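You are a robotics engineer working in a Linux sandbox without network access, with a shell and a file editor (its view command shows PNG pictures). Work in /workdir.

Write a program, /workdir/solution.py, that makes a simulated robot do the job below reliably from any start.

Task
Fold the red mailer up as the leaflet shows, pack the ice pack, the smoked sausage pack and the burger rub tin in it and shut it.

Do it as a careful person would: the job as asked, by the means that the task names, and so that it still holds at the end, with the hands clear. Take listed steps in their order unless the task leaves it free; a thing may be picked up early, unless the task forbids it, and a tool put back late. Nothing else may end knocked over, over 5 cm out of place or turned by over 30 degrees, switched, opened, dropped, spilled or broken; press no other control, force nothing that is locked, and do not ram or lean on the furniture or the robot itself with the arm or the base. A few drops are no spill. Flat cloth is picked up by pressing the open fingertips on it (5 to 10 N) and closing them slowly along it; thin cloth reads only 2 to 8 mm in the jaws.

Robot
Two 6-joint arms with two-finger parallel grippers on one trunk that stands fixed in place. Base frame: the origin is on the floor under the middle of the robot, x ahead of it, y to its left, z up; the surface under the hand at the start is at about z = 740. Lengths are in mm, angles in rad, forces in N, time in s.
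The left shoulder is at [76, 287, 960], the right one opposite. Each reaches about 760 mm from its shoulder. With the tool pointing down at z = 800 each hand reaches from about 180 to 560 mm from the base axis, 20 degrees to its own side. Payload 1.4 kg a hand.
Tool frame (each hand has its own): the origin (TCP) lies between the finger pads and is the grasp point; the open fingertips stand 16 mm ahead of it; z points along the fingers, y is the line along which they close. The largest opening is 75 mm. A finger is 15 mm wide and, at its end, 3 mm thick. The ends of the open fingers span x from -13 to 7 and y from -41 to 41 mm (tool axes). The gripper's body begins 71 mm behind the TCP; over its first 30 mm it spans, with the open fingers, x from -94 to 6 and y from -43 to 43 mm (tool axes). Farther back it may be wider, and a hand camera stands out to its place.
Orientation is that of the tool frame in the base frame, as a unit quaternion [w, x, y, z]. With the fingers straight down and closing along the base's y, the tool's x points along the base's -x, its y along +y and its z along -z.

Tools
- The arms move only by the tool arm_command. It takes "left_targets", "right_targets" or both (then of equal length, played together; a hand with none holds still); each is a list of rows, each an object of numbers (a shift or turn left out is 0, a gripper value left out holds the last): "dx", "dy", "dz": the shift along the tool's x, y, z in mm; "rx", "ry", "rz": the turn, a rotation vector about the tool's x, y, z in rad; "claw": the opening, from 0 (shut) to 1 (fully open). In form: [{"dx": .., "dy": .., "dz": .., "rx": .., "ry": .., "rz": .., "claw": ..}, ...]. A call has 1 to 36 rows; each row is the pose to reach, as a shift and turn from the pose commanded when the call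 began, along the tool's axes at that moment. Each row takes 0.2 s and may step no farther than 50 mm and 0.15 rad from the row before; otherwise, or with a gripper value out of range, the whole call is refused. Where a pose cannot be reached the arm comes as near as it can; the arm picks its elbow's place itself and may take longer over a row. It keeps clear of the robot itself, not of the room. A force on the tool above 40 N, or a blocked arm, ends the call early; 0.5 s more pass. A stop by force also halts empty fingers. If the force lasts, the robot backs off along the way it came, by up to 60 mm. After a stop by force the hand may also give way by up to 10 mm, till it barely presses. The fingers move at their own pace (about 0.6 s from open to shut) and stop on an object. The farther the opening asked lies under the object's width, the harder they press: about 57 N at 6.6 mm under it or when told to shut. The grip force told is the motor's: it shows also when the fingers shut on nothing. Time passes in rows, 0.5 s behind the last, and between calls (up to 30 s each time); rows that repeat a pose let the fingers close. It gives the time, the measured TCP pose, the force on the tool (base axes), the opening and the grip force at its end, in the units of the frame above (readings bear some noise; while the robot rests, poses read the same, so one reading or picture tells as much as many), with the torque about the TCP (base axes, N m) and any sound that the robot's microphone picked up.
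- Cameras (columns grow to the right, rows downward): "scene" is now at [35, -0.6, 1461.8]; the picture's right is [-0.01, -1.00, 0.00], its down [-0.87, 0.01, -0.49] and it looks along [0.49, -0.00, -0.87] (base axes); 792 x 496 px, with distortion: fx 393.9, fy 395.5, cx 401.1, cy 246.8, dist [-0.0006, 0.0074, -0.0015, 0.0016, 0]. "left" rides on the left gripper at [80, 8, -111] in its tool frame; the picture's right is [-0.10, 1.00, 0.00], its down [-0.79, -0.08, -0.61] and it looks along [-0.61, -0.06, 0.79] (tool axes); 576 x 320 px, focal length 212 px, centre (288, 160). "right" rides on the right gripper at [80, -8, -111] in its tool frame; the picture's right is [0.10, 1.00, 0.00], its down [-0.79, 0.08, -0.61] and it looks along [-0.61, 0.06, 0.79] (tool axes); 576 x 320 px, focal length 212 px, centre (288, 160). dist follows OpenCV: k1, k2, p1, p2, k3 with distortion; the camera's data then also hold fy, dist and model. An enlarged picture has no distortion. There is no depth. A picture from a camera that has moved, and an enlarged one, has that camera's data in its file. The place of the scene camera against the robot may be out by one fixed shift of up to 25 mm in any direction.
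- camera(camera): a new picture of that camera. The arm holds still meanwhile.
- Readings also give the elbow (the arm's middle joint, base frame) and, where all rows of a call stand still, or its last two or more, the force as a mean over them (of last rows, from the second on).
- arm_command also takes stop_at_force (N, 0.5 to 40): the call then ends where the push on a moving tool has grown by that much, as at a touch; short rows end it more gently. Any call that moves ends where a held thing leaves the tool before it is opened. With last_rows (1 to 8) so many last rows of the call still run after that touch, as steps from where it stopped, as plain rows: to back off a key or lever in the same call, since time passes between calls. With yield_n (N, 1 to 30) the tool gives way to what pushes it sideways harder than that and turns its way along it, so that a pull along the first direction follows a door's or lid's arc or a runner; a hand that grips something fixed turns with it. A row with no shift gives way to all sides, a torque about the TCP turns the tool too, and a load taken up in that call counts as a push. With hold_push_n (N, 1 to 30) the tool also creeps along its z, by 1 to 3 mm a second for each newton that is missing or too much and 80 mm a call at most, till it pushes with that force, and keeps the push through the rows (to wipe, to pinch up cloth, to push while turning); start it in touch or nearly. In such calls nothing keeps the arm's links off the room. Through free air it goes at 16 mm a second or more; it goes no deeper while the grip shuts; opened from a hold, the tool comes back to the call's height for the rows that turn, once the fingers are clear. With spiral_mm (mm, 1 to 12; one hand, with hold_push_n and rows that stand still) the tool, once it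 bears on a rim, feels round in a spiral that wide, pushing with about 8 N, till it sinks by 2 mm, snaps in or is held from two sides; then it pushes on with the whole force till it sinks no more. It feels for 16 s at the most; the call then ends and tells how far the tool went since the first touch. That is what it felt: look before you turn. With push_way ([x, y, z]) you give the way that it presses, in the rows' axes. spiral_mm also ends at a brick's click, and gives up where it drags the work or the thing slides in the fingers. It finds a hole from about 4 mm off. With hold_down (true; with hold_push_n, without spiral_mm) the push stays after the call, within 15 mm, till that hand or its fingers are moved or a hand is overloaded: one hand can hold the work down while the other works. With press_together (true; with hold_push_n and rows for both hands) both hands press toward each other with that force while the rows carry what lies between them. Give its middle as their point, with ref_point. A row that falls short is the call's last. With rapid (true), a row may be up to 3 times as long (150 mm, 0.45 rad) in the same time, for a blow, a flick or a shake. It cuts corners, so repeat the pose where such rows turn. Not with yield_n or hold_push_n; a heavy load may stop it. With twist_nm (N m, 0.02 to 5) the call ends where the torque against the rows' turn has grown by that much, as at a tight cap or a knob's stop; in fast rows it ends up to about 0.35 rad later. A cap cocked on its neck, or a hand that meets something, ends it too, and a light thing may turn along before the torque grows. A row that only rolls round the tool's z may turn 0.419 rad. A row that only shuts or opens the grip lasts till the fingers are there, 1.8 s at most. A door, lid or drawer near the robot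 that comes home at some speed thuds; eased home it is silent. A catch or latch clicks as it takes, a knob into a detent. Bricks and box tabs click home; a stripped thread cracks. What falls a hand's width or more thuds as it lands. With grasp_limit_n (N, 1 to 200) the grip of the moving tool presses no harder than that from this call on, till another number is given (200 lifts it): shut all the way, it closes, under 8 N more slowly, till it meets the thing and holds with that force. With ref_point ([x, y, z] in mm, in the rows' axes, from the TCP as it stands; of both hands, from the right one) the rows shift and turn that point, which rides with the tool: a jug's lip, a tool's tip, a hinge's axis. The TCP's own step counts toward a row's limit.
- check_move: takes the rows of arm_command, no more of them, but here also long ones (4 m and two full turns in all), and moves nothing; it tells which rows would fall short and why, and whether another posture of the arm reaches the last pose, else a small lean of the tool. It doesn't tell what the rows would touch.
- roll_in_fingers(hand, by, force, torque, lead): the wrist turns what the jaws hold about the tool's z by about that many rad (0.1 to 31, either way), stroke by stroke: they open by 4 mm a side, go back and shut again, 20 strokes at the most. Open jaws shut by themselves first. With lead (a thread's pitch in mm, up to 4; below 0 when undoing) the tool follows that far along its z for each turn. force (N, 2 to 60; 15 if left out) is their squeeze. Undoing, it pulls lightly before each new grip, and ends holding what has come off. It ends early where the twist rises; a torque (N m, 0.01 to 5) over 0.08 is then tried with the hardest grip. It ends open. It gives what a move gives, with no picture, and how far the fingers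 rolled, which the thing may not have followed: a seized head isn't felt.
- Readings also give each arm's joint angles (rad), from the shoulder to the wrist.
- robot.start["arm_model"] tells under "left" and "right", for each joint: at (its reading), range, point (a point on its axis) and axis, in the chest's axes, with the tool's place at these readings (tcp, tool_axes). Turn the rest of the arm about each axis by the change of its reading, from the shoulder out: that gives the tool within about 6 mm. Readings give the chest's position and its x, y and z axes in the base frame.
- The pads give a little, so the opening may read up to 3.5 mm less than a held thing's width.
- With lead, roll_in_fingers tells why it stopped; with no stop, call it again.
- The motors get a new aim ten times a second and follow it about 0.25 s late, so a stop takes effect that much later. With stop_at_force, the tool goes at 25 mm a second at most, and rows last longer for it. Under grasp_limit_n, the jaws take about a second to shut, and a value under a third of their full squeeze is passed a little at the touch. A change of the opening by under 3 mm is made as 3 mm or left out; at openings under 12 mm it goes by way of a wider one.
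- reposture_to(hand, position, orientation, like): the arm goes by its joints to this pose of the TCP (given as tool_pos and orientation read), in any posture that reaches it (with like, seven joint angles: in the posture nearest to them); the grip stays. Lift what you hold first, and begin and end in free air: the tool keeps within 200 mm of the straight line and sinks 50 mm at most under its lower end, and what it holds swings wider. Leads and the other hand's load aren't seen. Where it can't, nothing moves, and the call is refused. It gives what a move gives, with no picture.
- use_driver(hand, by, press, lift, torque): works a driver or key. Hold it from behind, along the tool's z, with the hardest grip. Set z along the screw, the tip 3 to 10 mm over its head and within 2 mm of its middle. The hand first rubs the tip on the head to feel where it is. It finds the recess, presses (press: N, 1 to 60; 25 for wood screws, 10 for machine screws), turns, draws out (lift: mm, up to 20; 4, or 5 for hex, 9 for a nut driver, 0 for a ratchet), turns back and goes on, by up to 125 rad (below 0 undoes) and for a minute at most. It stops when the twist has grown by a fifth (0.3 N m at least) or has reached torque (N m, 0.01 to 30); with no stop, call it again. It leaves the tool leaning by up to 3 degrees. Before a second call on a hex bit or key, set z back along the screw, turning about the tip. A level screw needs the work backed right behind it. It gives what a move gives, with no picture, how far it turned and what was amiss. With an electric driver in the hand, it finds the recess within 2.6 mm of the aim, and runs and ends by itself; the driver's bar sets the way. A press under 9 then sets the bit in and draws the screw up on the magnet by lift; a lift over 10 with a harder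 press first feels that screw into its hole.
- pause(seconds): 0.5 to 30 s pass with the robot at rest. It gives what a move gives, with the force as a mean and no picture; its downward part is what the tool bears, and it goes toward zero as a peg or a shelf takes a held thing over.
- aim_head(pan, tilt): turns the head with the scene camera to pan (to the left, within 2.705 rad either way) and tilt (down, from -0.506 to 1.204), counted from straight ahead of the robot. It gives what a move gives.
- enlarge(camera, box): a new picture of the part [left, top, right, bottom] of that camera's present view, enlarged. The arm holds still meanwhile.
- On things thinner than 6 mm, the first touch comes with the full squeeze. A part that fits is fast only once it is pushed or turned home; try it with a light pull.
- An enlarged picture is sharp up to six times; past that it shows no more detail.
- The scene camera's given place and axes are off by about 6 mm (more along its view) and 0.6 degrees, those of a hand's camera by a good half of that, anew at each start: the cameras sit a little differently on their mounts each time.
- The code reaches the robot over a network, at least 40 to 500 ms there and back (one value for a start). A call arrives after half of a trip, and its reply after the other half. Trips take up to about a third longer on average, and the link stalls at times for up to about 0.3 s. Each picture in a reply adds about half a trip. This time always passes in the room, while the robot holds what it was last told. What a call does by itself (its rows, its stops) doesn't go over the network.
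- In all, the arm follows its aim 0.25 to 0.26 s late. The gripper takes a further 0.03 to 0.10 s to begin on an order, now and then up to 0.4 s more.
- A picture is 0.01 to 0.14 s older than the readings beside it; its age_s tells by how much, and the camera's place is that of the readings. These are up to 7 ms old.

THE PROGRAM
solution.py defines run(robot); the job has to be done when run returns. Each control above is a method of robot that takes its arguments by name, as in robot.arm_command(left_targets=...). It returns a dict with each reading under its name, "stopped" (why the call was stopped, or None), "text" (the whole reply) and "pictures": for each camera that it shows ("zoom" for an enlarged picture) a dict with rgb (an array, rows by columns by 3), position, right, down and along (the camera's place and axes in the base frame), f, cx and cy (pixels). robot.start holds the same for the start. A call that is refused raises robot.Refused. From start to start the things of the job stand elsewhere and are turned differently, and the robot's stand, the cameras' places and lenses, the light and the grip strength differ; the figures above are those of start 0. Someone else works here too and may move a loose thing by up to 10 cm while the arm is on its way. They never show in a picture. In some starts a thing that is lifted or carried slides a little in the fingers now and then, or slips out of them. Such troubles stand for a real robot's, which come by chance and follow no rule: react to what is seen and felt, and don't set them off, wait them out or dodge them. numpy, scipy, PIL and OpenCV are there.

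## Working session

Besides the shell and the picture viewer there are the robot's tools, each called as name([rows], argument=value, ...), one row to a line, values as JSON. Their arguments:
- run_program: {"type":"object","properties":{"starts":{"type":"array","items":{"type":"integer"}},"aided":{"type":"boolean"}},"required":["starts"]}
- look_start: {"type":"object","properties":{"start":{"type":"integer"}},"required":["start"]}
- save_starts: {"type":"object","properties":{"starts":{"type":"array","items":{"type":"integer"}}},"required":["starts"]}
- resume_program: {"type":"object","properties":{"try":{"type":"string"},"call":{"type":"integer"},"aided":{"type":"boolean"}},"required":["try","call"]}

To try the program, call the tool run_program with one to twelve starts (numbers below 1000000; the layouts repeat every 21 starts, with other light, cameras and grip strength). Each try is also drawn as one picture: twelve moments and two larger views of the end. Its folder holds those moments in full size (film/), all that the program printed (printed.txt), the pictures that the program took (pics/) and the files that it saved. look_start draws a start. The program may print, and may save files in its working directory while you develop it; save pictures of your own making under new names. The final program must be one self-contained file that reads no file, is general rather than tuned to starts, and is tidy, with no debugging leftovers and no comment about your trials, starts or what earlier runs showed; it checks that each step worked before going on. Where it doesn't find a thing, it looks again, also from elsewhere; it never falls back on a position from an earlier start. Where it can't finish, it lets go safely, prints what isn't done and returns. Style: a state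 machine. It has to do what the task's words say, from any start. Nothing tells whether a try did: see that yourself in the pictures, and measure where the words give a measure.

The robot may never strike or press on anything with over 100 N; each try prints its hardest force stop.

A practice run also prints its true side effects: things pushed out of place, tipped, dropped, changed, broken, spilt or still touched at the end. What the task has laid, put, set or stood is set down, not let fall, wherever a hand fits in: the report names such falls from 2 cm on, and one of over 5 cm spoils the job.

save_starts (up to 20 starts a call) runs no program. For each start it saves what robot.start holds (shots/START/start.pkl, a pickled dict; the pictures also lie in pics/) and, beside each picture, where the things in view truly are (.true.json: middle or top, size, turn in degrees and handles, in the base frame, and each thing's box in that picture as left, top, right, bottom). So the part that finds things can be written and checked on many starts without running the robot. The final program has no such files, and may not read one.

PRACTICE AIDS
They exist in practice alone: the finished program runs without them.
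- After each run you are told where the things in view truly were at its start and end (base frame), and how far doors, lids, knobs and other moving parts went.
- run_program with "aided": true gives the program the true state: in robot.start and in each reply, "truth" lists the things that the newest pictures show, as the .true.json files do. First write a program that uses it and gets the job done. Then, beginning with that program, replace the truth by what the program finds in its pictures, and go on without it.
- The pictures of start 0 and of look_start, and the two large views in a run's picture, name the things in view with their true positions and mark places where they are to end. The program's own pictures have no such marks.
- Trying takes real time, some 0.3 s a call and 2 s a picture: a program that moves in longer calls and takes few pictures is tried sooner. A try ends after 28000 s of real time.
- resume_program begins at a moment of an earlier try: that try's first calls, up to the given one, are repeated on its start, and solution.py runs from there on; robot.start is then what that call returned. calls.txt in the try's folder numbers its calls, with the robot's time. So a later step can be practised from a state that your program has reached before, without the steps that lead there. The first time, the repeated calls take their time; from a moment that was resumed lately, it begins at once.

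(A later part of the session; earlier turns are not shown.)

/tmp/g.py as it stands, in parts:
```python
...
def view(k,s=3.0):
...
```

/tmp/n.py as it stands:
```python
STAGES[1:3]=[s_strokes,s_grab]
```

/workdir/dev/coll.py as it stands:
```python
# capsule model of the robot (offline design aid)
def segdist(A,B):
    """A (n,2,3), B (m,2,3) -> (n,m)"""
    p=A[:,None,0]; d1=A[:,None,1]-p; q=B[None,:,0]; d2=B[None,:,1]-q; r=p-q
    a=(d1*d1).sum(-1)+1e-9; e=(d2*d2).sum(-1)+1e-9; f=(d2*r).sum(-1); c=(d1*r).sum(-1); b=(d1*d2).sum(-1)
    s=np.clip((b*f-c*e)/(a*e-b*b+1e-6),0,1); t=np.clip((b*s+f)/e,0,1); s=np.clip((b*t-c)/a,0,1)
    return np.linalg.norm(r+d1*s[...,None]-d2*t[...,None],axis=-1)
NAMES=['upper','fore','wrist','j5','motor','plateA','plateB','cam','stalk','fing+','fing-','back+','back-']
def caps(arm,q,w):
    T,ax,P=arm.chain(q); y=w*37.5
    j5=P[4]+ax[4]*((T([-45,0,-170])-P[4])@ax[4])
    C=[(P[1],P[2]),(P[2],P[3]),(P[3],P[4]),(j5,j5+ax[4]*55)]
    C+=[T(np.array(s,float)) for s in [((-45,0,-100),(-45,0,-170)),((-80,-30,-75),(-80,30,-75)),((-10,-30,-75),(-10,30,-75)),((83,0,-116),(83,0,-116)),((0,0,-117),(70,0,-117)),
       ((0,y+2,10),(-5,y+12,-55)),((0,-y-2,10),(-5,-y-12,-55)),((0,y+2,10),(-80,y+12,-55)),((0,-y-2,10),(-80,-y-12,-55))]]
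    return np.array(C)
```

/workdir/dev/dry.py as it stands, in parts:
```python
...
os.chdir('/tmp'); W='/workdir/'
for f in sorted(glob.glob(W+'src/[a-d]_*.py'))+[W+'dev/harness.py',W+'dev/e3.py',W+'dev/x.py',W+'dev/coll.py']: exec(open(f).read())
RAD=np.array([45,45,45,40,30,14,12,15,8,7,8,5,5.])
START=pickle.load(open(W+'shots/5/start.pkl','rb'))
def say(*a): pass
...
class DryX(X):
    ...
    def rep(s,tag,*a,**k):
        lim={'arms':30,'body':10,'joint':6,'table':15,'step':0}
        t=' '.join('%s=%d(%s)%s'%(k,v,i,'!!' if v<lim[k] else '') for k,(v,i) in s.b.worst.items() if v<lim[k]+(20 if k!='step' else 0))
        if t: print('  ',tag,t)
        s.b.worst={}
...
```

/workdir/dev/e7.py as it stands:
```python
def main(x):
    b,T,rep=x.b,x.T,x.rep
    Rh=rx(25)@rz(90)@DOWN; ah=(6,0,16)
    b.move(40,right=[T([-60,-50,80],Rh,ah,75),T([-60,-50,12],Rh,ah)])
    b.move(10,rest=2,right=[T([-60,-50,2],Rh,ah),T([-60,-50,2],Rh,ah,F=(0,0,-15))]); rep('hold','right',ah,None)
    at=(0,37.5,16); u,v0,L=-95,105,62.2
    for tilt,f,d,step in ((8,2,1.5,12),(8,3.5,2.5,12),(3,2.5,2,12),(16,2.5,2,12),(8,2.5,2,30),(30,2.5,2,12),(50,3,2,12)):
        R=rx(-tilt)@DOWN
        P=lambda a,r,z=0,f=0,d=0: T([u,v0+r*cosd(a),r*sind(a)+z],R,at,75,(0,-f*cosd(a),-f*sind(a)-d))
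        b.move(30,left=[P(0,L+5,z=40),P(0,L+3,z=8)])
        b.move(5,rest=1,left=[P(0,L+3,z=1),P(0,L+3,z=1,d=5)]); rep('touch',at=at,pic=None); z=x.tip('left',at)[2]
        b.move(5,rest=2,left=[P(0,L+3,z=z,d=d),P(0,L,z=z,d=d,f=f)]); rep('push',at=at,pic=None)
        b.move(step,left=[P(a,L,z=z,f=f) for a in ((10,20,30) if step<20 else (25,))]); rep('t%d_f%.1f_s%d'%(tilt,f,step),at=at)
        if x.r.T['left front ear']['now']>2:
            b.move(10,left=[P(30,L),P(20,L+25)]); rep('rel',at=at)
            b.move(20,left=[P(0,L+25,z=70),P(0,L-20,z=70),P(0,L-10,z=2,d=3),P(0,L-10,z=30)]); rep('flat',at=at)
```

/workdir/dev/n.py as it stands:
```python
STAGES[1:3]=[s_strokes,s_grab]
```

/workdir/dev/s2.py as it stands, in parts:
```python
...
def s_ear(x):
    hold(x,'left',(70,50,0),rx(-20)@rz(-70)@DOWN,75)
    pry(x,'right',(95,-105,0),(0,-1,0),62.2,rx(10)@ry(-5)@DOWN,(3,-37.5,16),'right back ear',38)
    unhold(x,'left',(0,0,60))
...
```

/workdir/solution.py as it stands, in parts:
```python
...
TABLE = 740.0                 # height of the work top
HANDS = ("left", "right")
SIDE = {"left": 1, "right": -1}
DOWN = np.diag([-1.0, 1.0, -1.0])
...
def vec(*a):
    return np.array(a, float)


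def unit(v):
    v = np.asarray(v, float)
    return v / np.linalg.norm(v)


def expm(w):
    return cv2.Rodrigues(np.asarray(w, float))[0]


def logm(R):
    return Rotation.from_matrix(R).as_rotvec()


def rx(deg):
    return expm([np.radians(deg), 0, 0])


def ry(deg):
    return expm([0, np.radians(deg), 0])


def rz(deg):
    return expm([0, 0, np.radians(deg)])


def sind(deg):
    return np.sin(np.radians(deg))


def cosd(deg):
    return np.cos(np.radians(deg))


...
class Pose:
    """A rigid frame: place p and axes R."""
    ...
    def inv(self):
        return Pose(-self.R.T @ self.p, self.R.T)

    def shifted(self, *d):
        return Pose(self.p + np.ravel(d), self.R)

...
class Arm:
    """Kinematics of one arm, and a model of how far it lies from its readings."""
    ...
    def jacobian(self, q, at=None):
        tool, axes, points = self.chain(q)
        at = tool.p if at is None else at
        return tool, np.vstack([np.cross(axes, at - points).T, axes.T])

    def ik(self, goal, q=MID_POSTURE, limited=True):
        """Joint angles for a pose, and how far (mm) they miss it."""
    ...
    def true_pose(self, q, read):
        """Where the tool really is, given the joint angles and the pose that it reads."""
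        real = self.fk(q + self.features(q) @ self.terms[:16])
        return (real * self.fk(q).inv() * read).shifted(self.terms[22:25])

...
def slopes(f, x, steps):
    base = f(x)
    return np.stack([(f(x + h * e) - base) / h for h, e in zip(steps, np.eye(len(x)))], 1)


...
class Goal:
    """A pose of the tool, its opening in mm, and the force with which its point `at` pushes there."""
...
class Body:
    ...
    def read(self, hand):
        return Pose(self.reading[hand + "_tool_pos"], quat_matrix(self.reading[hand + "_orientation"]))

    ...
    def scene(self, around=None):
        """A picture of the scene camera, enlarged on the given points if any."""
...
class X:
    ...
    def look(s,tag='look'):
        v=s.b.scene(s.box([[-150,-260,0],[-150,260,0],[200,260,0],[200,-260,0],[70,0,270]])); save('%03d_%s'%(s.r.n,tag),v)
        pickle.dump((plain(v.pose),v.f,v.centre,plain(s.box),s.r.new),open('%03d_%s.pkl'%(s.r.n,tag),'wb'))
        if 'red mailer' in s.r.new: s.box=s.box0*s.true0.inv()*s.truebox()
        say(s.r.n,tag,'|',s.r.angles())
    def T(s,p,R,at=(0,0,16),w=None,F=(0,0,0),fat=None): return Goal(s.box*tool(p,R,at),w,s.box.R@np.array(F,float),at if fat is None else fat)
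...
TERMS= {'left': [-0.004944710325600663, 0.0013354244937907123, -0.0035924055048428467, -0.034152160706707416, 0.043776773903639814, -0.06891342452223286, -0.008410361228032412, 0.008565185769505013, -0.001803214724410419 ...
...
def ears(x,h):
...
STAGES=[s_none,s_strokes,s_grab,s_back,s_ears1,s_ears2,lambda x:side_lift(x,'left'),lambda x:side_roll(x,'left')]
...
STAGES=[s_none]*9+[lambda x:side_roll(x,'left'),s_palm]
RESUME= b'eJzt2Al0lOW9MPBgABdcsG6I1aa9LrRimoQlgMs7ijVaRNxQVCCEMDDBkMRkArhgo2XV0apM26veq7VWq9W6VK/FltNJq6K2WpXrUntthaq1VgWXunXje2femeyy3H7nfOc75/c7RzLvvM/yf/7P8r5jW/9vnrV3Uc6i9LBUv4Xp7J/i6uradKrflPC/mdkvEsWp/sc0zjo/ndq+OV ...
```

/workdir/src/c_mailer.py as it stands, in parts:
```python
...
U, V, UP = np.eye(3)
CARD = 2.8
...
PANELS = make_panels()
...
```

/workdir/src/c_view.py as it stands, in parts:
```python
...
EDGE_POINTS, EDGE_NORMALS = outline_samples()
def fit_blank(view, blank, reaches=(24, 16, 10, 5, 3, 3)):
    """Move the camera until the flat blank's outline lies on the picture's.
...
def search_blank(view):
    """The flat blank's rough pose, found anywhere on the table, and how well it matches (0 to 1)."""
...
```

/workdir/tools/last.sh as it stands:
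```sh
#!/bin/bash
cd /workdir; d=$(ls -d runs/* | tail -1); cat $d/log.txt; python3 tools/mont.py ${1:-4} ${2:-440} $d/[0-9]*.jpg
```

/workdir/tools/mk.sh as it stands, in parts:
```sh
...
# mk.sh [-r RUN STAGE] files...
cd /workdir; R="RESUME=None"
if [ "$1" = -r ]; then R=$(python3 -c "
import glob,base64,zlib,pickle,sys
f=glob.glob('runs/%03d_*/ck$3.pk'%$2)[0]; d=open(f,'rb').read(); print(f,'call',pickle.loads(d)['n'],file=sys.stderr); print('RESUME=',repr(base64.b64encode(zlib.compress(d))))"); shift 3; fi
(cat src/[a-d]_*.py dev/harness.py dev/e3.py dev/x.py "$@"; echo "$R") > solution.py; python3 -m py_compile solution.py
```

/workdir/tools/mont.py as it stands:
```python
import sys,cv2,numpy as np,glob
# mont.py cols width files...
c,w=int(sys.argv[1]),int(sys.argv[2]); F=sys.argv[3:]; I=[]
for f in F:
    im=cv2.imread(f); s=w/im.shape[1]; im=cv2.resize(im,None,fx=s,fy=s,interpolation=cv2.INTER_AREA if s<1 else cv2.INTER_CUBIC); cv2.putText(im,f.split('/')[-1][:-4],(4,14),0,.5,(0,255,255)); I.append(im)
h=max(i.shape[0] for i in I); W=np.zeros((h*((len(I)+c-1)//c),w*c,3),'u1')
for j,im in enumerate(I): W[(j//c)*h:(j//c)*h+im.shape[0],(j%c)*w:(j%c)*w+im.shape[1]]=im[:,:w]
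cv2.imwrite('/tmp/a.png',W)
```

View /workdir/start0/pics/000_scene.png

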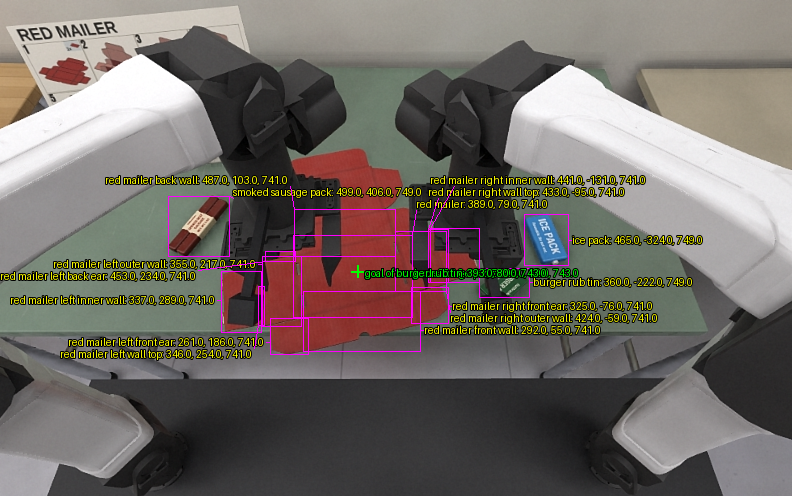

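```bash
cd /workdir
mv src/c_mailer.py src/c0_mailer.py; sed -i '/^CARD = 2.8$/d' src/c_view.py
cat > src/e_hand.py <<'EOF'


# ---------------------------------------------------------------- a hand at the mailer

TIP = vec(0, 0, 16)                 # between the fingertips, in the tool's frame
HEEL = vec(6, 0, 16)                # the fingertips' corner on the camera's side
PALM = vec(6, 0, -60)
ACROSS = rz(-90) @ DOWN             # fingers down, closing along U, camera outward


class Spot:
    """The tool's point `at` on a place of the mailer's frame, with the tool's axes, opening and push."""

    def __init__(self, place, R, at=TIP, width=None, force=(0, 0, 0), lever=None):
        self.place, self.R, self.at = vec(*place), R, vec(*at)
        self.width, self.force, self.lever = width, vec(*force), lever

    def but(self, by=(0, 0, 0), **changes):
        spot = copy(self)
        spot.__dict__.update(changes)
        spot.place = spot.place + by
        return spot

    def free(self, by=(0, 0, 0), **changes):
        return self.but(by, force=np.zeros(3), **changes)

    def drawn_back(self, length, **changes):
        return self.free(-self.R[:, 2] * length, **changes)


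class Flap:
    """A panel that turns about a crease, with the tool's axes that point at it when it stands upright."""

    def __init__(self, hinge, out, length, R):
        self.hinge, self.out, self.length, self.upright = vec(*hinge), out, length, R
        self.axis = np.cross(out, UP)
        self.inward = -np.sign(R[:, 1] @ out)

    def R(self, turn):
        return expm(self.axis * np.radians(turn)) @ self.upright

    def way(self, angle):
        return self.out * cosd(angle) + UP * sind(angle)

    def point(self, angle, r=None):
        return self.hinge + UP * CARD / 2 + self.way(angle) * (self.length if r is None else r)

    def inner_pad(self, width, depth=0):
        return vec(0, self.inward * width / 2, 16 - depth)

    def outer_pad(self, width, depth=0):
        return vec(0, -self.inward * width / 2, 16 - depth)

    def gripped(self, angle, r, width=0, force=(0, 0, 0)):
        return Spot(self.point(angle, r), self.R(angle - 90), TIP, width, force)


class Hand:
    """One hand at work. Spots are given as for the left hand; the right hand mirrors them."""

    def __init__(self, body, mailer, name):
        self.body, self.mailer, self.name = body, mailer, name
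        self.mirror = np.diag([1.0, SIDE[name], 1.0])
        self.parking = Pose([230, SIDE[name] * 470, 1000], rz(-SIDE[name] * 20) @ DOWN)

    def goal(self, spot):
        M, frame = self.mirror, self.mailer.pose
        R = M @ spot.R @ M
        return Goal(frame * Pose(M @ spot.place - R @ M @ spot.at, R), spot.width, frame.R @ M @ spot.force,
                    M @ (spot.at if spot.lever is None else spot.lever))

    def place(self, at=TIP):
        return self.mirror @ self.mailer.pose.inv()(self.body.pose(self.name)(self.mirror @ at))

    def angle(self, panel):
        return self.mailer.angles[self.name + " " + panel]

    def width(self):
        return self.body.width(self.name)

    def aimed(self):
        return self.body.goal[self.name].pose

    def move(self, *spots, step=20, rest=0, **options):
        goals = [self.goal(s) if isinstance(s, Spot) else s for s in spots]
        return self.body.move(step, rest, **{self.name: goals}, **options)

    def wait(self, rows):
        self.move(self.body.goal[self.name], rest=rows)

    def jaws(self, width, rest=2, **options):
        goal = copy(self.body.goal[self.name])
        goal.width = width
        self.move(goal, rest=rest, **options)

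    def settle(self):
        self.body.settle(**{self.name: self.aimed()})

    def let_go(self, width, back):
        """Take the push off, open, and draw back along the fingers."""
        pose = self.aimed()
        self.move(pose, step=12)
        self.jaws(width)
        self.move(pose.shifted(-pose.R[:, 2] * back), step=25)

    def park(self, width=None):
        pose = self.aimed()
        high = pose.shifted(0, SIDE[self.name] * 50, max(0.0, TABLE + 130 - pose.p[2]))
        self.move(high, Goal(self.parking, width), step=45)

    def sweep(self, path, legs, step=14, most=2.0, tries=3):
        """Push a panel along path(angle); the soft arm's lag tells how much more or less force that takes."""
        gain, arm = 1.0, self.body.arm[self.name]
        for k, leg in enumerate(legs + [legs[-1][-1:]] * tries):
            spots = [path(angle) for angle in leg]
            self.move(*[s.but(force=s.force * gain) for s in spots], step=step)
            end = spots[-1]
            lag = (end.place - self.place(end.at)) @ unit(end.force)
            self.note("sweep %d lag %.1f f %.1f" % (leg[-1], lag, gain * np.linalg.norm(end.force)), end.at)
            if k >= len(legs) - 1 and lag < 1.5:
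                break
            point = self.body.pose(self.name)(self.mirror @ end.at)
            levers = self.mailer.pose.R @ self.mirror @ unit(end.force) @ arm.jacobian(self.body.joints(self.name), point)[1][:3]
            give = (levers ** 2 / Arm.STIFFNESS).sum()
            gain = np.clip(gain + 0.8 * lag / give / np.linalg.norm(end.force), 0.4, most)
        return lag

    def stroke(self, flap, angle, top, press=20, squeeze=12):
        """Bend a flat flap up: one fingertip stands behind its crease, the other catches its edge and rolls up."""
        at, middle, start = flap.inner_pad(75), flap.inner_pad(8), flap.R(-2)
        spot = Spot(flap.hinge + flap.out * min(-3, flap.length * cosd(angle) - 71) + UP * 2.3, start, at, 75)
        above = [spot.but(UP * 90)] if self.place(at)[2] > 70 else []
        self.move(*above, spot.but(UP * (9 + flap.length * sind(angle))), step=40)
        self.settle()
        self.move(spot, spot.but(force=-UP * 9, lever=middle), step=8)
        self.move(spot.but(at=flap.inner_pad(37 + flap.length * cosd(angle) / 2), width=30, force=-UP * 9, lever=middle),
                  step=6, rest=3, grasp_limit_n=7)
        at = flap.inner_pad(self.width())
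        self.note("shut", at)
        spot = Spot(self.place(at), start, at, 30, -UP * press, middle)
        self.move(spot, step=6)
        self.move(spot.but(width=26, force=spot.force - flap.out * squeeze * 0.2), step=6, rest=2, grasp_limit_n=squeeze)
        spot = spot.but(width=26, force=spot.force - flap.out * squeeze * 0.4, lever=None)
        self.move(spot.but(R=flap.R(3)), spot.but(R=flap.R(top + 2)), step=10, rest=15)
        self.note("top", at)
        self.move(spot.but(R=flap.R(top + 2), width=75), spot.but(R=flap.R(top), width=75, force=-UP * 3), step=10, rest=2)
        spot = spot.free(at=flap.inner_pad(75), width=75)
        self.move(spot.but(UP * 25, R=flap.R(top * 0.9)), spot.but(UP * 60 + flap.out * 5, R=flap.R(5)))

    def grab(self, flap, angle, turn):
        """Take a raised flap by its faces, righting it as the jaws shut. Gives the fingertips' distance from the crease."""
        R, depth = flap.R(turn), min(24, (flap.point(angle)[2] - 5) / cosd(turn))

        def jam(a):
            return 3 + depth / np.tan(np.radians(a - turn))

        wide = jam(angle) + 16
        spot = Spot(flap.point(angle), R, flap.outer_pad(wide, depth), wide)
        self.move(spot.but(flap.way(turn) * 5).drawn_back(depth + 20), step=30)
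        self.settle()
        self.move(spot.but(flap.way(turn) * 5), spot, step=10)
        self.move(spot.but(at=flap.outer_pad(jam(angle), depth), width=0), step=10, rest=1, grasp_limit_n=15)
        self.note("jam")
        self.move(*[Spot(flap.point(a), R, flap.outer_pad(jam(a), depth), 0, -UP * 2)
                    for a in np.linspace(angle, 90 + turn, 7)[1:]], step=10, rest=2, grasp_limit_n=30)
        self.note("grab")
        return flap.length - depth
EOF
cat > src/g_job.py <<'EOF'


# ---------------------------------------------------------------- the job

class Mailer:
    """What is known of the mailer: its frame and the angles of its creases."""

    def __init__(self):
        self.pose = None
        self.angles = dict.fromkeys(PANELS, 0.0)


WORK = Pose([365, 0, TABLE], np.eye(3))
FRONT_FLAT = Flap((-66.5, 50, 0), -U, 67.6, ACROSS)
FRONT = Flap((-66.5, 50, 0), -U, 67.6, rx(-15) @ ACROSS)
FRONT_HOLD = Flap((-66.5, 55, 0), -U, 67.6, rx(-32) @ ACROSS)


def on_back(angle, s, v):
    """A point on the outside of the back wall and the lid, s from the floor."""
    return vec(66.5 + s * cosd(angle) + 1.4 * sind(angle), v, 1.4 + s * sind(angle) - 1.4 * cosd(angle))


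def on_side(outer, inner, r, u):
    """A point of the inner wall, r from its crease, with the two walls at these slopes."""
    v, z = vec(108.2, 1.4) + sum(length * vec(cosd(a), sind(a))
                                 for length, a in ((68, outer), (6.9, (outer + inner) / 2), (r, inner)))
    return vec(u, v, z)


def side_normal(slope):
    return vec(0, -sind(slope), cosd(slope))


class Job:
    def __init__(self, robot):
        self.robot, self.body, self.mailer = robot, Body(robot), Mailer()
        self.left, self.right = (Hand(self.body, self.mailer, name) for name in HANDS)

    def lift_front(self):
        for _ in range(2):
            self.left.stroke(FRONT_FLAT, self.mailer.angles["front"], 36)
            self.look(self.left)

    def grip_front(self):
        hand = self.left
        r = hand.grab(FRONT, self.mailer.angles["front"], -15)
        hand.move(*[FRONT.gripped(a, r, force=-UP * 5) for a in (80, 90, 100, 116)], step=12, rest=20)
        hand.note("turned")
        hand.move(*[FRONT.gripped(a, r, force=-UP) for a in (100, 85, 72)], step=12, rest=1)

    def carry(self):
        hand = self.left
        for k in range(2):
            self.look()
            grip = self.mailer.pose.inv() * (hand.aimed() if k else self.body.pose("left"))
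            hand.move((WORK * grip).shifted(0, 0, 1 - k), step=15, rest=1)
        self.look()
        hand.move(hand.aimed(), step=12)
        hand.jaws(24)
        hand.move(FRONT_HOLD.gripped(70, 42, 24), step=15)
        hand.jaws(0, 4, grasp_limit_n=50)
        hand.note("regrip")

    def crease_back(self):
        """The right hand pins the back wall, the left swings the floor up against it."""
        pin = Spot((106, 55, 2), rx(-35) @ ACROSS, HEEL, 0)
        self.right.move(pin.but(UP * 120), pin.but(UP * 12), step=40)
        self.right.move(pin, pin.but(force=-UP * 28), step=8)

        def swung(floor, push):
            wall = 75 + 0.6 * floor
            hinge = vec(66.5 - 133 * cosd(floor), 55, 1.4 + 133 * sind(floor))
            force = push * vec(sind(floor), 0, cosd(floor)) + push * floor / 40 * vec(cosd(floor), 0, -sind(floor))
            return Spot(hinge + 42 * FRONT_HOLD.way(wall), FRONT_HOLD.R(wall - 90), TIP, 0, force)

        self.left.move(swung(0, 0), swung(15, 1.5), swung(30, 2), swung(45, 2), step=15)
        self.left.note("swing45")
        self.left.move(swung(60, 2), swung(70, 2), step=15, rest=15)
        self.left.note("swing70")
        self.look()
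        self.left.move(swung(55, 1), swung(38, 0), step=15)
        self.right.move(pin, pin.but((0, 10, 15)), step=10)
        self.right.move(pin.but((0, 130, 90)), step=40)
        self.left.move(*[swung(a, 0) for a in (25, 12, 0)], FRONT_HOLD.gripped(85, 42, 0, -UP * 16), step=15)
        self.left.note("down")
        self.look()

    def behind_lid(self, angle, force):
        s = np.interp(angle, (20, 60), (135, 105))
        v = np.interp(angle, (20, 50), (120, 90))
        R = rz(np.interp(angle, (30, 90), (0, -12))) @ rx(-56) @ DOWN
        return Spot(on_back(angle, s, v), R, vec(6 * sind(angle), -3 * cosd(angle), 16), 0,
                    force * vec(-sind(angle), 0, cosd(angle)))

    def raise_back(self):
        hand, angle = self.right, self.mailer.angles["back"]
        start = self.behind_lid(angle, 0).but(-UP * 22)
        start.place[2] = max(start.place[2], 10)
        hand.move(start.but((0, 75, 60)), start.but((0, 65, 0)), step=40)
        hand.move(start, step=20)
        hand.note("under")
        self.look()
        hand.sweep(lambda a: self.behind_lid(a, 1 + a / 60), [[angle + 5, 45, 60], [75, 90], [104, 116]], 18)
        hand.wait(15)
        hand.note("swept")
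        self.look()
        hand.move(self.behind_lid(95, 1.5), self.behind_lid(75, 0), self.behind_lid(55, 0).but(V * 15), step=18)
        hand.move(self.behind_lid(55, 0).but(V * 95), step=30)
        self.look()

    def fold_ear(self, hand, end, wall):
        """Push an ear of the back wall (end 1) or of the front wall (end -1) far round, so that it stays in."""
        lean = ry(end * (90 - wall))

        def spot(angle, gap=0):
            way, normal = lean @ vec(-end * sind(angle), cosd(angle), 0), lean @ vec(-end * cosd(angle), -sind(angle), 0)
            place = vec(end * 66.5, 105, 0) + lean @ UP * 32 + 42 * way - (gap + (2 if end > 0 else 7)) * normal
            if end > 0:
                R = rz(0.4 * angle) @ rx(-54) @ DOWN
            else:
                R = rx(-12 - 0.16 * angle) @ rz(50 - 0.4 * angle) @ DOWN
            return Spot(place, R, HEEL if end > 0 else TIP, 0, (0.8 + angle / 60) * normal)

        start = spot(0, 14).free()
        hand.move(start.but((0, 60, 45) if end > 0 else (0, 10, 70)), start, step=40)
        hand.sweep(spot, [[10, 30, 50, 70, 90], [120, 146]], 15)
        hand.wait(12)
        hand.note("ear")
        clear = spot(78, 8).free()
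        hand.move(spot(120).but(force=spot(120).force / 2), spot(98).free(), clear, clear.but((0, 60, 55)), step=25)

    def right_ears(self):
        self.fold_ear(self.right, 1, self.mailer.angles["back"])
        self.left.move(FRONT_HOLD.gripped(89, 42, 0, -UP * 16), step=10)
        self.fold_ear(self.right, -1, 89)
        self.look()

    def clamp(self):
        """The right hand takes over: its palm keeps the front ear down, and its jaws shut on both ears."""
        spot = Spot((14, 105, 12), ry(-42) @ DOWN, HEEL, 45)
        self.right.move(spot.but((-25, 15, 100)), spot.but((-10, 0, 70)), step=30)
        self.right.settle()
        self.right.move(spot.but(UP * 10), step=15)
        self.right.jaws(16)
        self.right.move(spot.but(width=16), spot.but(width=16, force=-UP * 15, lever=PALM), step=8, rest=1)
        self.right.note("palm", HEEL)
        self.left.let_go(30, 60)
        self.look()
        angle = self.mailer.angles["back"]
        start = self.behind_lid(angle - 12, 0)
        self.left.move(Spot((-20, 230, 140), rx(-40) @ rz(-45) @ DOWN, width=0), start.but((0, 100, 15)), step=45)
        self.left.move(start, step=30)
        self.left.sweep(lambda a: self.behind_lid(a, 1 + a / 90), [[angle, 80], [93]], 15)
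        self.right.jaws(0, 5, grasp_limit_n=200)
        self.right.note("clamped", HEEL)
        self.left.move(self.behind_lid(82, 0), self.behind_lid(82, 0).but(V * 100), step=25)
        self.look()

    def left_ears(self):
        self.fold_ear(self.left, 1, 90)
        self.fold_ear(self.left, -1, 90)
        self.look()
EOF
cat > dev/h2.py <<'EOF'

import json, pickle, time, traceback, base64, zlib, sys
np.set_printoptions(precision=1, suppress=True, linewidth=220)
LOG = open('log.txt', 'w')
def say(*a): print(*a, file=LOG, flush=True)
TN={'front':'front wall','back':'back wall','lid':'lid','tuck':'tuck flap'}
for _h in HANDS: TN.update({_h+' front ear':_h+' front ear',_h+' back ear':_h+' back ear',_h+' outer':_h+' outer wall',_h+' top':_h+' wall top',_h+' inner':_h+' inner wall',_h+' wing':_h+' lid wing'})
def short(n): return ''.join(w[0].upper() for w in n.split()[:-1])+n.split()[-1]
class Spy:
    def __init__(s, robot):
        s._r = robot; s.start = robot.start; s.Refused = robot.Refused; s.T = {}; s.n = 0; s.clock = 0; s.new={}; s.said={}; s.note(robot.start)
    def note(s, r):
        if r.get('truth'): s.new = {t['name'].replace('red mailer ', ''): t for t in r['truth']}; s.T.update(s.new)
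        s.clock = r.get('clock', s.clock)
    def __getattr__(s, name):
        f = getattr(s._r, name)
        def g(**k):
            s.n += 1; r = f(**k); s.note(r)
            if r.get('stopped'): say('  STOP', s.n, r['stopped'])
            extra = [l for l in r['text'].split('\n') if 'sound' in l or 'heard' in l or 'of reach' in l]
            if extra: say('  TEXT', s.n, extra)
            return r
        return g
    def angles(s): return {k:s.T[t]['now'] for k,t in TN.items() if t in s.T}
    def box(s): m=s.T['red mailer']; return Pose([*m['centre'][:2],740],rz(m['yaw']+90))
    def changes(s):
        if 'red mailer' not in s.T: return ''
        m=s.T['red mailer']; now={short(k):round(v) for k,v in s.angles().items()}; out=[]
        for k,v in now.items():
            if abs(v-s.said.get(k,0))>=2: out.append('%s=%d'%(k,v)); s.said[k]=v
        p=np.array([*m['centre'],m['yaw']+90,m.get('tilt') or 0])
        if np.abs(p-s.said.get('@',0)).max()>=1.5: out.append('@%d,%d,%d,%d t%d'%tuple(p)); s.said['@']=p
        return ' '.join(out)
def save(name, view): cv2.imwrite(name + '.jpg', view.rgb[..., ::-1], [cv2.IMWRITE_JPEG_QUALITY, 92])
def plain(o,seen=None):
    if isinstance(o,dict): return {k:plain(v) for k,v in o.items() if k not in('robot','pictures','truth') and not (k in('body','mailer') and 'mirror' in o)}
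    if isinstance(o,(list,tuple)): return type(o)(plain(v) for v in o)
    if isinstance(o,View): return {'__c':'View',**plain(dict(o.__dict__,rgb=np.zeros_like(o.rgb) if o.rgb is not None else None))}
    if type(o).__name__ in globals() and hasattr(o,'__dict__'): return {'__c':type(o).__name__,**plain(o.__dict__)}
    return o
def unplain(o):
    if isinstance(o,dict):
        d={k:unplain(v) for k,v in o.items() if k!='__c'}
        if '__c' not in o: return d
        c=globals()[o['__c']]; r=c.__new__(c); r.__dict__.update(d); return r
    if isinstance(o,(list,tuple)): return type(o)(unplain(v) for v in o)
    return o
def fmt(v): return ','.join('%.0f'%a for a in v)
def hand_note(s,tag,at=TIP):
    b=s.body; M=s.mirror; g=M@s.mailer.pose.inv()(s.aimed()(M@at)); p=s.place(at)
    say(b.robot.n,s.name[0],tag,'at',fmt(p),'err',fmt(p-g),'F',fmt(M@s.mailer.pose.R.T@b.reading[s.name+'_wrist_force']),'w%.0f/%.0f'%(s.width(),b.reading[s.name+'_grasp_force']),'|',b.robot.changes())
Hand.note=hand_note
def true_look(s,hand=None,*a,**k):
    r=s.robot; m=s.mailer
    v=s.body.scene(m.pose([[-150,-260,0],[-150,260,0],[200,260,0],[200,-260,0],[70,0,270]])); save('%03d_scene'%r.n,v); n=r.n
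    m.angles.update(r.angles()); true=s.off*r.box()
    pickle.dump((plain(v.pose),v.f,v.centre,plain(true),m.angles,r.T['red mailer'],{h:(plain(s.body.pose(h)),s.body.width(h)) for h in HANDS}),open('%03d_scene.pkl'%n,'wb'))
    if abs(r.T['red mailer'].get('tilt') or 0)<4: m.pose=true
    say(n,'look',r.changes())
Job.look=true_look
def quick(s):
    b=s.body
    b.move(45,left=s.left.parking,right=s.right.parking)
    b.robot.aim_head(pan=0.,tilt=1.08)
    v=b.scene(); box,sc=search_blank(v)
    v=b.scene(box(EDGE_POINTS)); cam,cov,cnt=fit_blank(v,box)
    turn=logm(cam.R@v.pose.R.T)[2]; fix=Pose(v.pose.p*[1,1,0],rz(-np.degrees(turn)))*Pose(-cam.p*[1,1,0],np.eye(3))
    box,cam=fix*box,fix*cam
    b.head_shift=cam.p-v.pose.p; b.head_turn=v.pose.R.T@cam.R; b.whole.pose=cam
    for h in HANDS:
        b.arm[h].terms=np.array(TERMS[h]); b.goal[h].pose=b.arm[h].true_pose(b.posture[h],b.command[h])
    s.mailer.pose=box; s.off=box*s.robot.box().inv()
Job.quick=quick
def run(robot):
    try:
        if RESUME:
            d=pickle.loads(zlib.decompress(base64.b64decode(RESUME))); j=unplain(d['x']); j.robot=j.body.robot=Spy(robot); j.robot.n=d['n']; j.robot.T=d['T']; j.robot.changes()
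            for h in (j.left,j.right): h.body,h.mailer=j.body,j.mailer
        else: j=Job(Spy(robot)); j.stage=0
        while j.stage<len(STAGES):
            name,*a=STAGES[j.stage].split(); getattr(j,name)(*[getattr(j,h) for h in a]); j.stage+=1
            pickle.dump({'x':plain(j),'n':j.robot.n,'T':j.robot.T},open('ck%d.pk'%j.stage,'wb')); say('==',name,'ck',j.stage,'call',j.robot.n,'t',j.robot.clock)
    except Exception: say([l.strip()[-40:] for l in traceback.format_exc().split('\n') if 'line' in l][1:4],traceback.format_exc().split('\n')[-2][:400])
EOF
for n in 0 5 12; do grep '^TERMS' dev/q$n.py > dev/t$n.py; done
cat > tools/mk2.sh <<'EOF'
#!/bin/bash
# mk2.sh [-r RUN STAGE] "stage,stage,..." files...
cd /workdir; R="RESUME=None"
if [ "$1" = -r ]; then R=$(python3 -c "
import glob,base64,zlib,pickle,sys
f=glob.glob('runs/%03d_*/ck$3.pk'%$2)[0]; d=open(f,'rb').read(); print(f,'call',pickle.loads(d)['n'],file=sys.stderr); print('RESUME=',repr(base64.b64encode(zlib.compress(d))))"); shift 3; fi
N=$1; shift
(cat $(ls src/*.py | LC_ALL=C sort) dev/h2.py dev/stages.py "$@"; echo "STAGES=STAGES[:$N]"; echo "$R") > solution.py; python3 -m py_compile solution.py
EOF
chmod +x tools/mk2.sh
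echo "STAGES='quick,lift_front,grip_front,carry,crease_back,raise_back,right_ears,clamp,left_ears'.split(',')" > dev/stages.py
cat > dev/dry2.py <<'EOF'
# offline dry run: python3 dev/dry2.py "x y yaw" first last [extra files]
import sys,pickle,glob,os
os.chdir('/tmp'); W='/workdir/'
for f in sorted(glob.glob(W+'src/*.py'))+[W+'dev/h2.py',W+'dev/stages.py',W+'dev/coll.py',W+'dev/chk.py']+[W+a for a in sys.argv[4:]]: exec(compile(open(f).read(),f[9:],'exec'))
RAD=np.array([45,45,45,40,30,14,12,15,8,7,8,5,5.])
START=pickle.load(open(W+'shots/5/start.pkl','rb'))
class Dummy:
    n=0;clock=0;T={};start=START
    def __getattr__(s,k): return lambda **a: None
_B=Body
class Body(_B):
    def __init__(s,r):
        _B.__init__(s,r); s.worst={}; s.rows=0; s.calls=0
    def pose(s,h): return s.goal[h].pose if hasattr(s,'goal') else _B.pose(s,h)
    def joints(s,h): return s.posture[h] if hasattr(s,'goal') else _B.joints(s,h)
    def width(s,h): return s.goal[h].width if hasattr(s,'goal') else 75
    def note(s,k,v,info):
        if v<s.worst.get(k,(1e9,))[0]: s.worst[k]=(v,info)
    def send(s,rows,o):
        n=len(next(iter(rows.values()))); s.rows+=n; s.calls+=1; s.reading=dict(s.reading,text='heard: click',stopped=None)
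        for i in range(n):
            for h,r in rows.items(): s.command[h],s.posture[h],s.goal[h]=r[i]
            C={h:caps(s.arm[h],s.posture[h],s.goal[h].width/75) for h in HANDS}
            d=segdist(C['left'],C['right'])-RAD[:,None]-RAD; k=d.argmin(); s.note('arms',d.min(),NAMES[k//13]+'/'+NAMES[k%13])
            for h in rows:
                a,q=s.arm[h],s.posture[h]; lim=a.limits.copy(); lim[2,0]=np.radians(25)
                m=np.degrees(np.minimum(q-lim[:,0],lim[:,1]-q)); s.note('joint',m.min(),h[0]+str(m.argmin()+1))
                P=C[h][2:,0,None]+(C[h][2:,1]-C[h][2:,0])[:,None]*np.linspace(0,1,5)[:,None]
                d=np.hypot(np.maximum(P[...,0]-165,0),np.maximum(np.abs(P[...,2]-833)-36,0)).min(1)-RAD[2:]; s.note('body',d.min(),h[0]+NAMES[2+d.argmin()])
                G=caps(a,a.ik(s.goal[h].pose,q,False)[0],s.goal[h].width/75); d=G[:9,:,2].min(1)-RAD[:9]-740; s.note('table',d.min(),h[0]+NAMES[d.argmin()])
                y=s.goal[h].width/2+24; d=s.goal[h].pose(np.array([[a_,b_*y,c_] for a_,c_ in((6,-60),(-95,-55),(-55,-35)) for b_ in(1,-1)]))[:,2].min()-740; s.note('table',d,h[0]+'knuckle')
                if WATCH:
                    for nme,(d,part) in clear(J.mailer.pose.inv()*s.goal[h].pose,s.goal[h].width,J.mailer.angles).items():
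                        if nme!='table' and any(w in nme for w in WATCH): s.note(short(nme),d,h[0]+part)
        return True
WATCH=os.environ.get('WATCH','').split(',') if os.environ.get('WATCH') else []
def rep(tag):
    b=J.body; lim={'arms':30,'body':10,'joint':6,'table':15}
    t=' '.join('%s=%d(%s)%s'%(k,v,i,'!!' if v<lim.get(k,0) else '') for k,(v,i) in b.worst.items() if v<lim.get(k,0)+12)
    if t: print('  ',tag,t)
    b.worst={}
Hand.note=lambda s,tag,*a: rep(s.name[0]+' '+tag)
Job.look=lambda s,*a,**k: rep('look')
AFTER={'lift_front':{'front':22},'grip_front':{'front':70},'crease_back':{'back':24,'front':88},'raise_back':{'back':66},'right_ears':{'right back ear':86,'right front ear':86},'clamp':{'back':90},'left_ears':{'left back ear':86,'left front ear':86}}
for h in HANDS: AFTER['lift_side '+h]={h+' inner':22}; AFTER['raise_side '+h]={h+' inner':50,h+' outer':53}; AFTER['lock_side '+h]={h+' inner':95,h+' outer':90,h+' top':85}; AFTER['fold_wing '+h]={h+' wing':86}
AFTER['fold_tuck']={'tuck':66}
for pose in sys.argv[1].split(','):
    bx,by,ba=map(float,pose.split()); J=Job(Dummy()); J.mailer.pose=Pose([bx,by,740],rz(ba)); J.body.move(45,left=J.left.parking,right=J.right.parking); J.body.worst={}; print('box',pose)
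    for i,st in enumerate(STAGES[:int(sys.argv[3])]):
        if i>=int(sys.argv[2]):
            name,*a=st.split(); r0=J.body.rows
            try: getattr(J,name)(*[getattr(J,h) for h in a]); rep('end'); print(i,st,J.body.rows-r0)
            except OutOfReach as e: print('  FAIL',st,e,[l.strip()[-40:] for l in traceback.format_exc().split('\n') if 'src/' in l][:2]); break
        J.mailer.angles.update(AFTER.get(st,{}))
EOF
python3 dev/dry2.py "365 0 0" 1 9
```

```text
box 365 0 0
   l shut joint=10(l4)
   look joint=16(l4) table=13(lknuckle)!!
   look joint=16(l4) table=13(lknuckle)!!
1 lift_front 119
   l jam body=17(lplateA)
   l grab body=19(lplateA)
2 grip_front 57
3 carry 16
   l swing45 joint=9(r4)
   l swing70 joint=3(l4)!!
   l down joint=12(l4)
4 crease_back 86
  FAIL raise_back the right arm is too short [' "src/g_job.py", line 100, in raise_back', 'File "src/e_hand.py", line 86, in move']
```

```bash
cd /workdir; ls src; cat > dev/reach.py <<'EOF'
import sys,pickle,glob,os
W='/workdir/'
for f in sorted(glob.glob(W+'src/*.py'))+[W+'dev/coll.py',W+'dev/chk.py']: exec(compile(open(f).read(),f[9:],'exec'))
np.set_printoptions(precision=0,suppress=True,linewidth=200)
START=pickle.load(open(W+'shots/5/start.pkl','rb')); ARM=Arm('left',START)
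def margin(place,R,at=TIP,x=365):
    p=Pose([x,0,740],np.eye(3))*Pose(vec(*place)-R@at,R); q,e=ARM.ik(p,limited=False); lim=ARM.limits.copy(); lim[2,0]=np.radians(25)
    m=np.degrees(np.minimum(q-lim[:,0],lim[:,1]-q)); return ('%3d/%d'%(m.min(),m.argmin()+1) if e<1 else ' -%3d'%e)
EOF
python3 - <<'EOF'
exec(open('/workdir/dev/reach.py').read())
for x in (365,345):
  for a,s,v in ((20,135,120),(20,110,110),(30,120,110),(45,110,95),(60,105,90),(90,105,90),(116,105,90)):
    print(x,a,s,[margin(on_back(a,s,v),rz(y)@rx(-56)@DOWN,x=x) for y in (30,20,10,0,-10,-20)])
EOF
```

```text
a_math.py
b_arm.py
c0_mailer.py
c_view.py
d_body.py
e_hand.py
g_job.py
365 20 135 [' 44/5', ' 38/5', ' 33/5', '-11/3', ' - 39', ' - 64']
365 20 110 [' 45/5', ' 38/5', ' 34/5', ' 23/3', ' - 20', ' - 52']
365 30 120 [' 45/5', ' 38/5', ' 34/5', ' 22/3', ' - 20', ' - 52']
365 45 110 [' 46/5', ' 39/5', ' 35/5', ' 32/5', '  5/3', ' - 32']
365 60 105 [' 47/5', ' 40/5', ' 35/5', ' 32/5', ' 23/4', ' - 12']
365 90 105 [' 44/3', ' 41/5', ' 35/5', ' 32/5', ' 32/5', ' 13/4']
365 116 105 [' 32/3', ' 41/3', ' 36/5', ' 33/5', ' 31/5', ' 27/4']
345 20 135 [' 44/5', ' 38/5', ' 34/5', ' 19/3', ' - 24', ' - 56']
345 20 110 [' 45/5', ' 38/5', ' 34/5', ' 32/5', ' -7/3', ' - 37']
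345 30 120 [' 45/5', ' 38/5', ' 34/5', ' 32/5', '-11/3', ' - 37']
345 45 110 [' 46/5', ' 40/5', ' 35/5', ' 32/5', ' 22/4', ' - 16']
345 60 105 [' 47/5', ' 40/5', ' 35/5', ' 32/5', ' 29/4', '  2/4']
345 90 105 [' 39/3', ' 41/5', ' 36/5', ' 32/5', ' 32/5', ' 19/4']
345 116 105 [' 28/3', ' 36/3', ' 36/5', ' 33/5', ' 31/5', ' 31/4']
```

```bash
cd /workdir; sed -i 's/R = rz(np.interp(angle, (30, 90), (0, -12))) @ rx(-56) @ DOWN/R = rz(np.interp(angle, (20, 45, 90), (12, 4, -5))) @ rx(-56) @ DOWN/' src/g_job.py; python3 dev/dry2.py "365 0 0" 1 9
```

```text
box 365 0 0
   l shut joint=10(l4)
   look joint=16(l4) table=13(lknuckle)!!
   look joint=16(l4) table=13(lknuckle)!!
1 lift_front 119
   l jam body=17(lplateA)
   l grab body=19(lplateA)
2 grip_front 57
3 carry 16
   l swing45 joint=9(r4)
   l swing70 joint=3(l4)!!
   l down joint=12(l4)
4 crease_back 86
5 raise_back 63
6 right_ears 89
   r palm body=20(rcam)
   r clamped body=20(rcam)
7 clamp 71
8 left_ears 87
```

```bash
cd /workdir; sed -i 's/wall = 75 + 0.6 \* floor/wall = 75 + 0.45 * floor/' src/g_job.py; python3 dev/dry2.py "365 0 0" 4 5; tools/mk2.sh 9 dev/t5.py
```

```text
box 365 0 0
   l swing45 joint=9(l4)
4 crease_back 114
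```

run_program(starts=[5], aided=true)

```text
start 5: the program ran to its end; ended at 238 s after 187 calls; force stops 0; side effects: order box right front ear is still touched; picture: runs/044_start5/film.png
truly, at the start (base frame, mm): red mailer middle [392.0, 21.0, 741.0], turned -81.0 degrees; ice pack middle [523.0, -243.0, 749.0], turned 84.0 degrees; red mailer inside top [396.0, 22.0, 743.0], turned -81.0 degrees; smoked sausage pack middle [309.0, 390.0, 749.0], turned 0.0 degrees; burger rub tin middle [394.0, -354.0, 749.0], turned -58.0 degrees; red mailer right front ear middle [317.0, -128.0, 741.0], turned to -0.0 degrees (shut 90.0, open 0.0); red mailer right wall top middle [422.0, -156.0, 741.0], turned to 0.0 degrees (shut 90.0, open 0.0); red mailer right inner wall middle [428.0, -192.0, 741.0], turned to 0.0 degrees (shut 90.0, open 0.0); red mailer right outer wall middle [416.0, -119.0, 741.0], turned to 0.0 degrees (shut 90.0, open 0.0); red mailer left front ear middle [272.0, 138.0, 741.0], turned to -0.0 degrees (shut 90.0, open 0.0); red mailer left outer wall middle [369.0, 162.0, 741.0], turned to 0.0 degrees (shut 90.0, open 0.0); red mailer left wall top middle [363.0, 199.0, 741.0], turned to 0.0 degrees (shut 90.0, open 0.0); red mailer right back ear middle [513.0, -96.0, 741.0], turned to 0.0 degrees (shut 90.0, open 0.0); red mailer front wall middle [293.0, 5.0, 741.0], turned to 0.0 degrees (shut 90.0, open 0.0); red mailer left inner wall middle [357.0, 235.0, 741.0], turned to 0.0 degrees (shut 90.0, open 0.0); red mailer left back ear middle [468.0, 171.0, 741.0], turned to 0.0 degrees (shut 90.0, open 0.0)
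truly, at the end (base frame, mm): red mailer middle [374.0, 10.0, 741.0], turned -95.0 degrees; ice pack middle [526.0, -243.0, 749.0], turned 82.0 degrees; red mailer inside top [378.0, 10.0, 743.0], turned -95.0 degrees; smoked sausage pack middle [309.0, 390.0, 749.0], turned 0.0 degrees; burger rub tin middle [394.0, -354.0, 749.0], turned -58.0 degrees; red mailer right outer wall middle [362.0, -132.0, 742.0], turned to 0.5 degrees (shut 90.0, open 0.0); red mailer right front ear middle [330.0, -92.0, 773.0], turned to 89.0 degrees (shut 90.0, open 0.0); red mailer right back ear middle [432.0, -107.0, 785.0], turned to 78.0 degrees (shut 90.0, open 0.0); red mailer right wall top middle [359.0, -169.0, 742.0], turned to -0.0 degrees (shut 90.0, open 0.0); red mailer left inner wall middle [393.0, 226.0, 742.0], turned to -0.0 degrees (shut 90.0, open 0.0); red mailer left wall top middle [390.0, 189.0, 742.0], turned to 0.0 degrees (shut 90.0, open 0.0); red mailer right inner wall middle [356.0, -206.0, 742.0], turned to -0.0 degrees (shut 90.0, open 0.0); red mailer left outer wall middle [386.0, 152.0, 742.0], turned to 0.0 degrees (shut 90.0, open 0.0); red mailer left front ear middle [347.0, 112.0, 773.0], turned to 99.7 degrees (shut 90.0, open 0.0); red mailer front wall middle [309.0, 15.0, 775.0], turned to 92.0 degrees (shut 90.0, open 0.0); red mailer back wall middle [464.0, 2.0, 767.0], turned to 47.5 degrees (shut 90.0, open 0.0)
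truly, parts that move: red mailer right front ear turns from 90 (shut) to 0 (open) degrees: -0 at the start, -0 to 154.9 on the way, 89 at the end; red mailer right wall top turns from 90 (shut) to 0 (open) degrees: 0 at the start, 0 to 0 on the way, -0 at the end; red mailer right inner wall turns from 90 (shut) to 0 (open) degrees: 0 at the start, 0 to 0 on the way, -0 at the end; red mailer right outer wall turns from 90 (shut) to 0 (open) degrees: 0 at the start, -0.1 to 2.3 on the way, 0.5 at the end; red mailer left front ear turns from 90 (shut) to 0 (open) degrees: -0 at the start, -0.1 to 172 on the way, 99.7 at the end; red mailer left outer wall turns from 90 (shut) to 0 (open) degrees: 0 at the start, -0.3 to 1.9 on the way, 0 at the end; red mailer left wall top turns from 90 (shut) to 0 (open) degrees: 0 at the start, 0 to 0 on the way, 0 at the end; red mailer right back ear turns from 90 (shut) to 0 (open) degrees: 0 at the start, -0.2 to 143.2 on the way, 78 at the end
```

```bash
cd /workdir; tools/last.sh 4 440
```

```text
== quick ck 1 call 5 t 4.2
13 l shut at -70,51,2 err -4,1,-1 F -2,2,8 w65/6 | @391,21,742,10 t0
19 l top at -66,49,0 err 5,-2,-1 F -6,1,20 w64/14 | front=39
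24 look front=17
32 l shut at -67,50,2 err -4,0,-1 F -3,2,10 w63/7 | 
38 l top at -63,48,0 err 4,-2,-1 F -7,-0,19 w61/10 | front=57
43 look front=29
== lift_front ck 2 call 43 t 52.7
49 l jam at -105,44,16 err 1,-0,1 F 3,-2,-0 w33/0 | @393,21,742,10 t0
51 l grab at -76,44,45 err 1,-0,-0 F -1,0,1 w3/29 | front=72 @396,22,742,11 t0
53 l turned at -44,46,42 err 4,-4,1 F -2,-0,5 w3/29 | front=114 @395,25,741,10 t0
== grip_front ck 3 call 55 t 72.5
56 look front=71
59 look @372,19,742,0 t0
62 look @367,16,742,-2 t0
70 l regrip at -80,56,43 err 1,1,2 F -1,0,0 w3/57 | front=69 @369,15,742,-2 t0
== carry ck 4 call 70 t 85.6
76 l swing45 at -23,55,135 err 0,-0,-2 F -6,0,-3 w3/56 | front=53 back=42 Router=2 @387,15,786,-2 t42
78 l swing70 at 27,55,162 err -6,-0,-5 F -5,-1,0 w3/56 | front=46 back=63 @406,15,801,-2 t63
79 look 
87 l down at -68,61,43 err 2,6,-0 F -4,1,18 w3/56 | front=84 back=27 Router=0 @371,17,742,-1 t0
88 look 
== crease_back ck 5 call 88 t 112.9
92 r under at 189,127,30 err 4,12,-5 F 4,3,-1 w0/43 | 
93 look 
95 r sweep 60 lag 5.2 f 2.0 at 125,98,90 err 5,8,-1 F 5,3,-1 w0/43 | back=51 lid=3 Rwing=36 @377,22,744,2 t2
97 r sweep 90 lag 0.4 f 3.7 at 68,95,105 err 0,5,-1 F 11,3,-0 w0/43 | front=100 back=68 lid=1 Louter=2 Router=2 Rwing=22 @373,21,760,2 t16
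99 r sweep 116 lag 8.5 f 4.4 at 34,100,92 err 12,10,-5 F 9,4,1 w0/42 | front=96 back=98 lid=-6 Rwing=20 @371,20,756,0 t13
101 r sweep 116 lag 4.5 f 5.6 at 31,101,88 err 9,11,-8 F 3,5,2 w0/43 | back=100 lid=-8 @371,19,755,0 t11
103 r sweep 116 lag 2.8 f 5.9 at 29,102,87 err 8,12,-10 F 4,6,2 w0/42 | 
105 r sweep 116 lag 2.7 f 5.9 at 29,102,87 err 8,12,-10 F 6,5,1 w0/43 | 
107 r swept at 34,101,88 err 7,12,-10 F 6,4,1 w0/43 | back=102
108 look 
113 look front=84 back=51 lid=1 Rwing=16 @372,19,742,-1 t0
== raise_back ck 6 call 113 t 140.8
117 r sweep 90 lag -2.6 f 2.3 at 53,104,51 err -1,-3,0 F 1,2,-1 w0/42 | RBear=90
119 r sweep 146 lag -2.1 f 2.2 at 72,72,43 err 5,1,2 F 1,1,-2 w0/43 | back=43 RBear=143
121 r ear at 75,77,43 err 5,0,2 F 1,0,2 w0/43 | 
129 r sweep 90 lag -1.2 f 2.3 at -28,111,35 err -3,-1,2 F -2,1,0 w0/43 | front=88 RFear=84 RBear=83
131 r sweep 146 lag -8.8 f 2.9 at -47,71,34 err -9,-3,2 F 3,0,-1 w0/43 | RFear=155
133 r ear at -47,71,34 err -9,-3,2 F 2,-0,-1 w0/43 | 
136 look RFear=90
== right_ears ck 7 call 136 t 173.1
146 r palm at 7,110,5 err -7,5,-7 F 1,0,12 w16/0 | 
153 look 
159 l sweep 80 lag 16.5 f 1.9 at 102,107,101 err 16,17,-3 F 3,4,2 w0/0 | front=92 back=54 lid=7 Louter=0 Lwing=42 RFear=88 RBear=75 @366,18,746,0 t2
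161 l sweep 93 lag -11.4 f 4.1 at 51,98,97 err -11,8,-10 F 5,3,-1 w0/0 | back=56 lid=2 Lwing=84 RBear=73 @361,20,746,3 t2
163 r clamped at 6,114,4 err -8,9,-8 F 1,0,11 w0/56 | back=53 lid=0 Lwing=78 RFear=80 RBear=78 @364,19,744,2 t1
166 look back=51 Lwing=42 RFear=85 @373,14,744,-3 t1
== clamp ck 8 call 166 t 206.6
170 l sweep 90 lag -5.8 f 2.3 at 21,101,35 err -4,-6,3 F 1,2,0 w0/0 | LBear=-2 RFear=87 @374,12,742,-4 t1
172 l sweep 146 lag -7.2 f 1.3 at 50,71,42 err 8,-1,10 F -0,0,1 w0/0 | back=48
174 l ear at 52,76,42 err 8,-1,10 F 0,0,1 w0/0 | 
180 l sweep 90 lag -0.2 f 2.3 at -23,112,35 err 2,-0,3 F -0,3,-1 w0/0 | LFear=63 RFear=94 @383,4,742,-10 t0
182 l sweep 146 lag -9.3 f 3.2 at -50,76,31 err -12,2,-1 F 1,1,1 w0/0 | LFear=172 RFear=89 Router=0 @374,10,742,-5 t0
184 l ear at -50,76,31 err -13,2,-1 F 3,1,-1 w0/0 | 
187 look LFear=100
== left_ears ck 9 call 187 t 237.0
```

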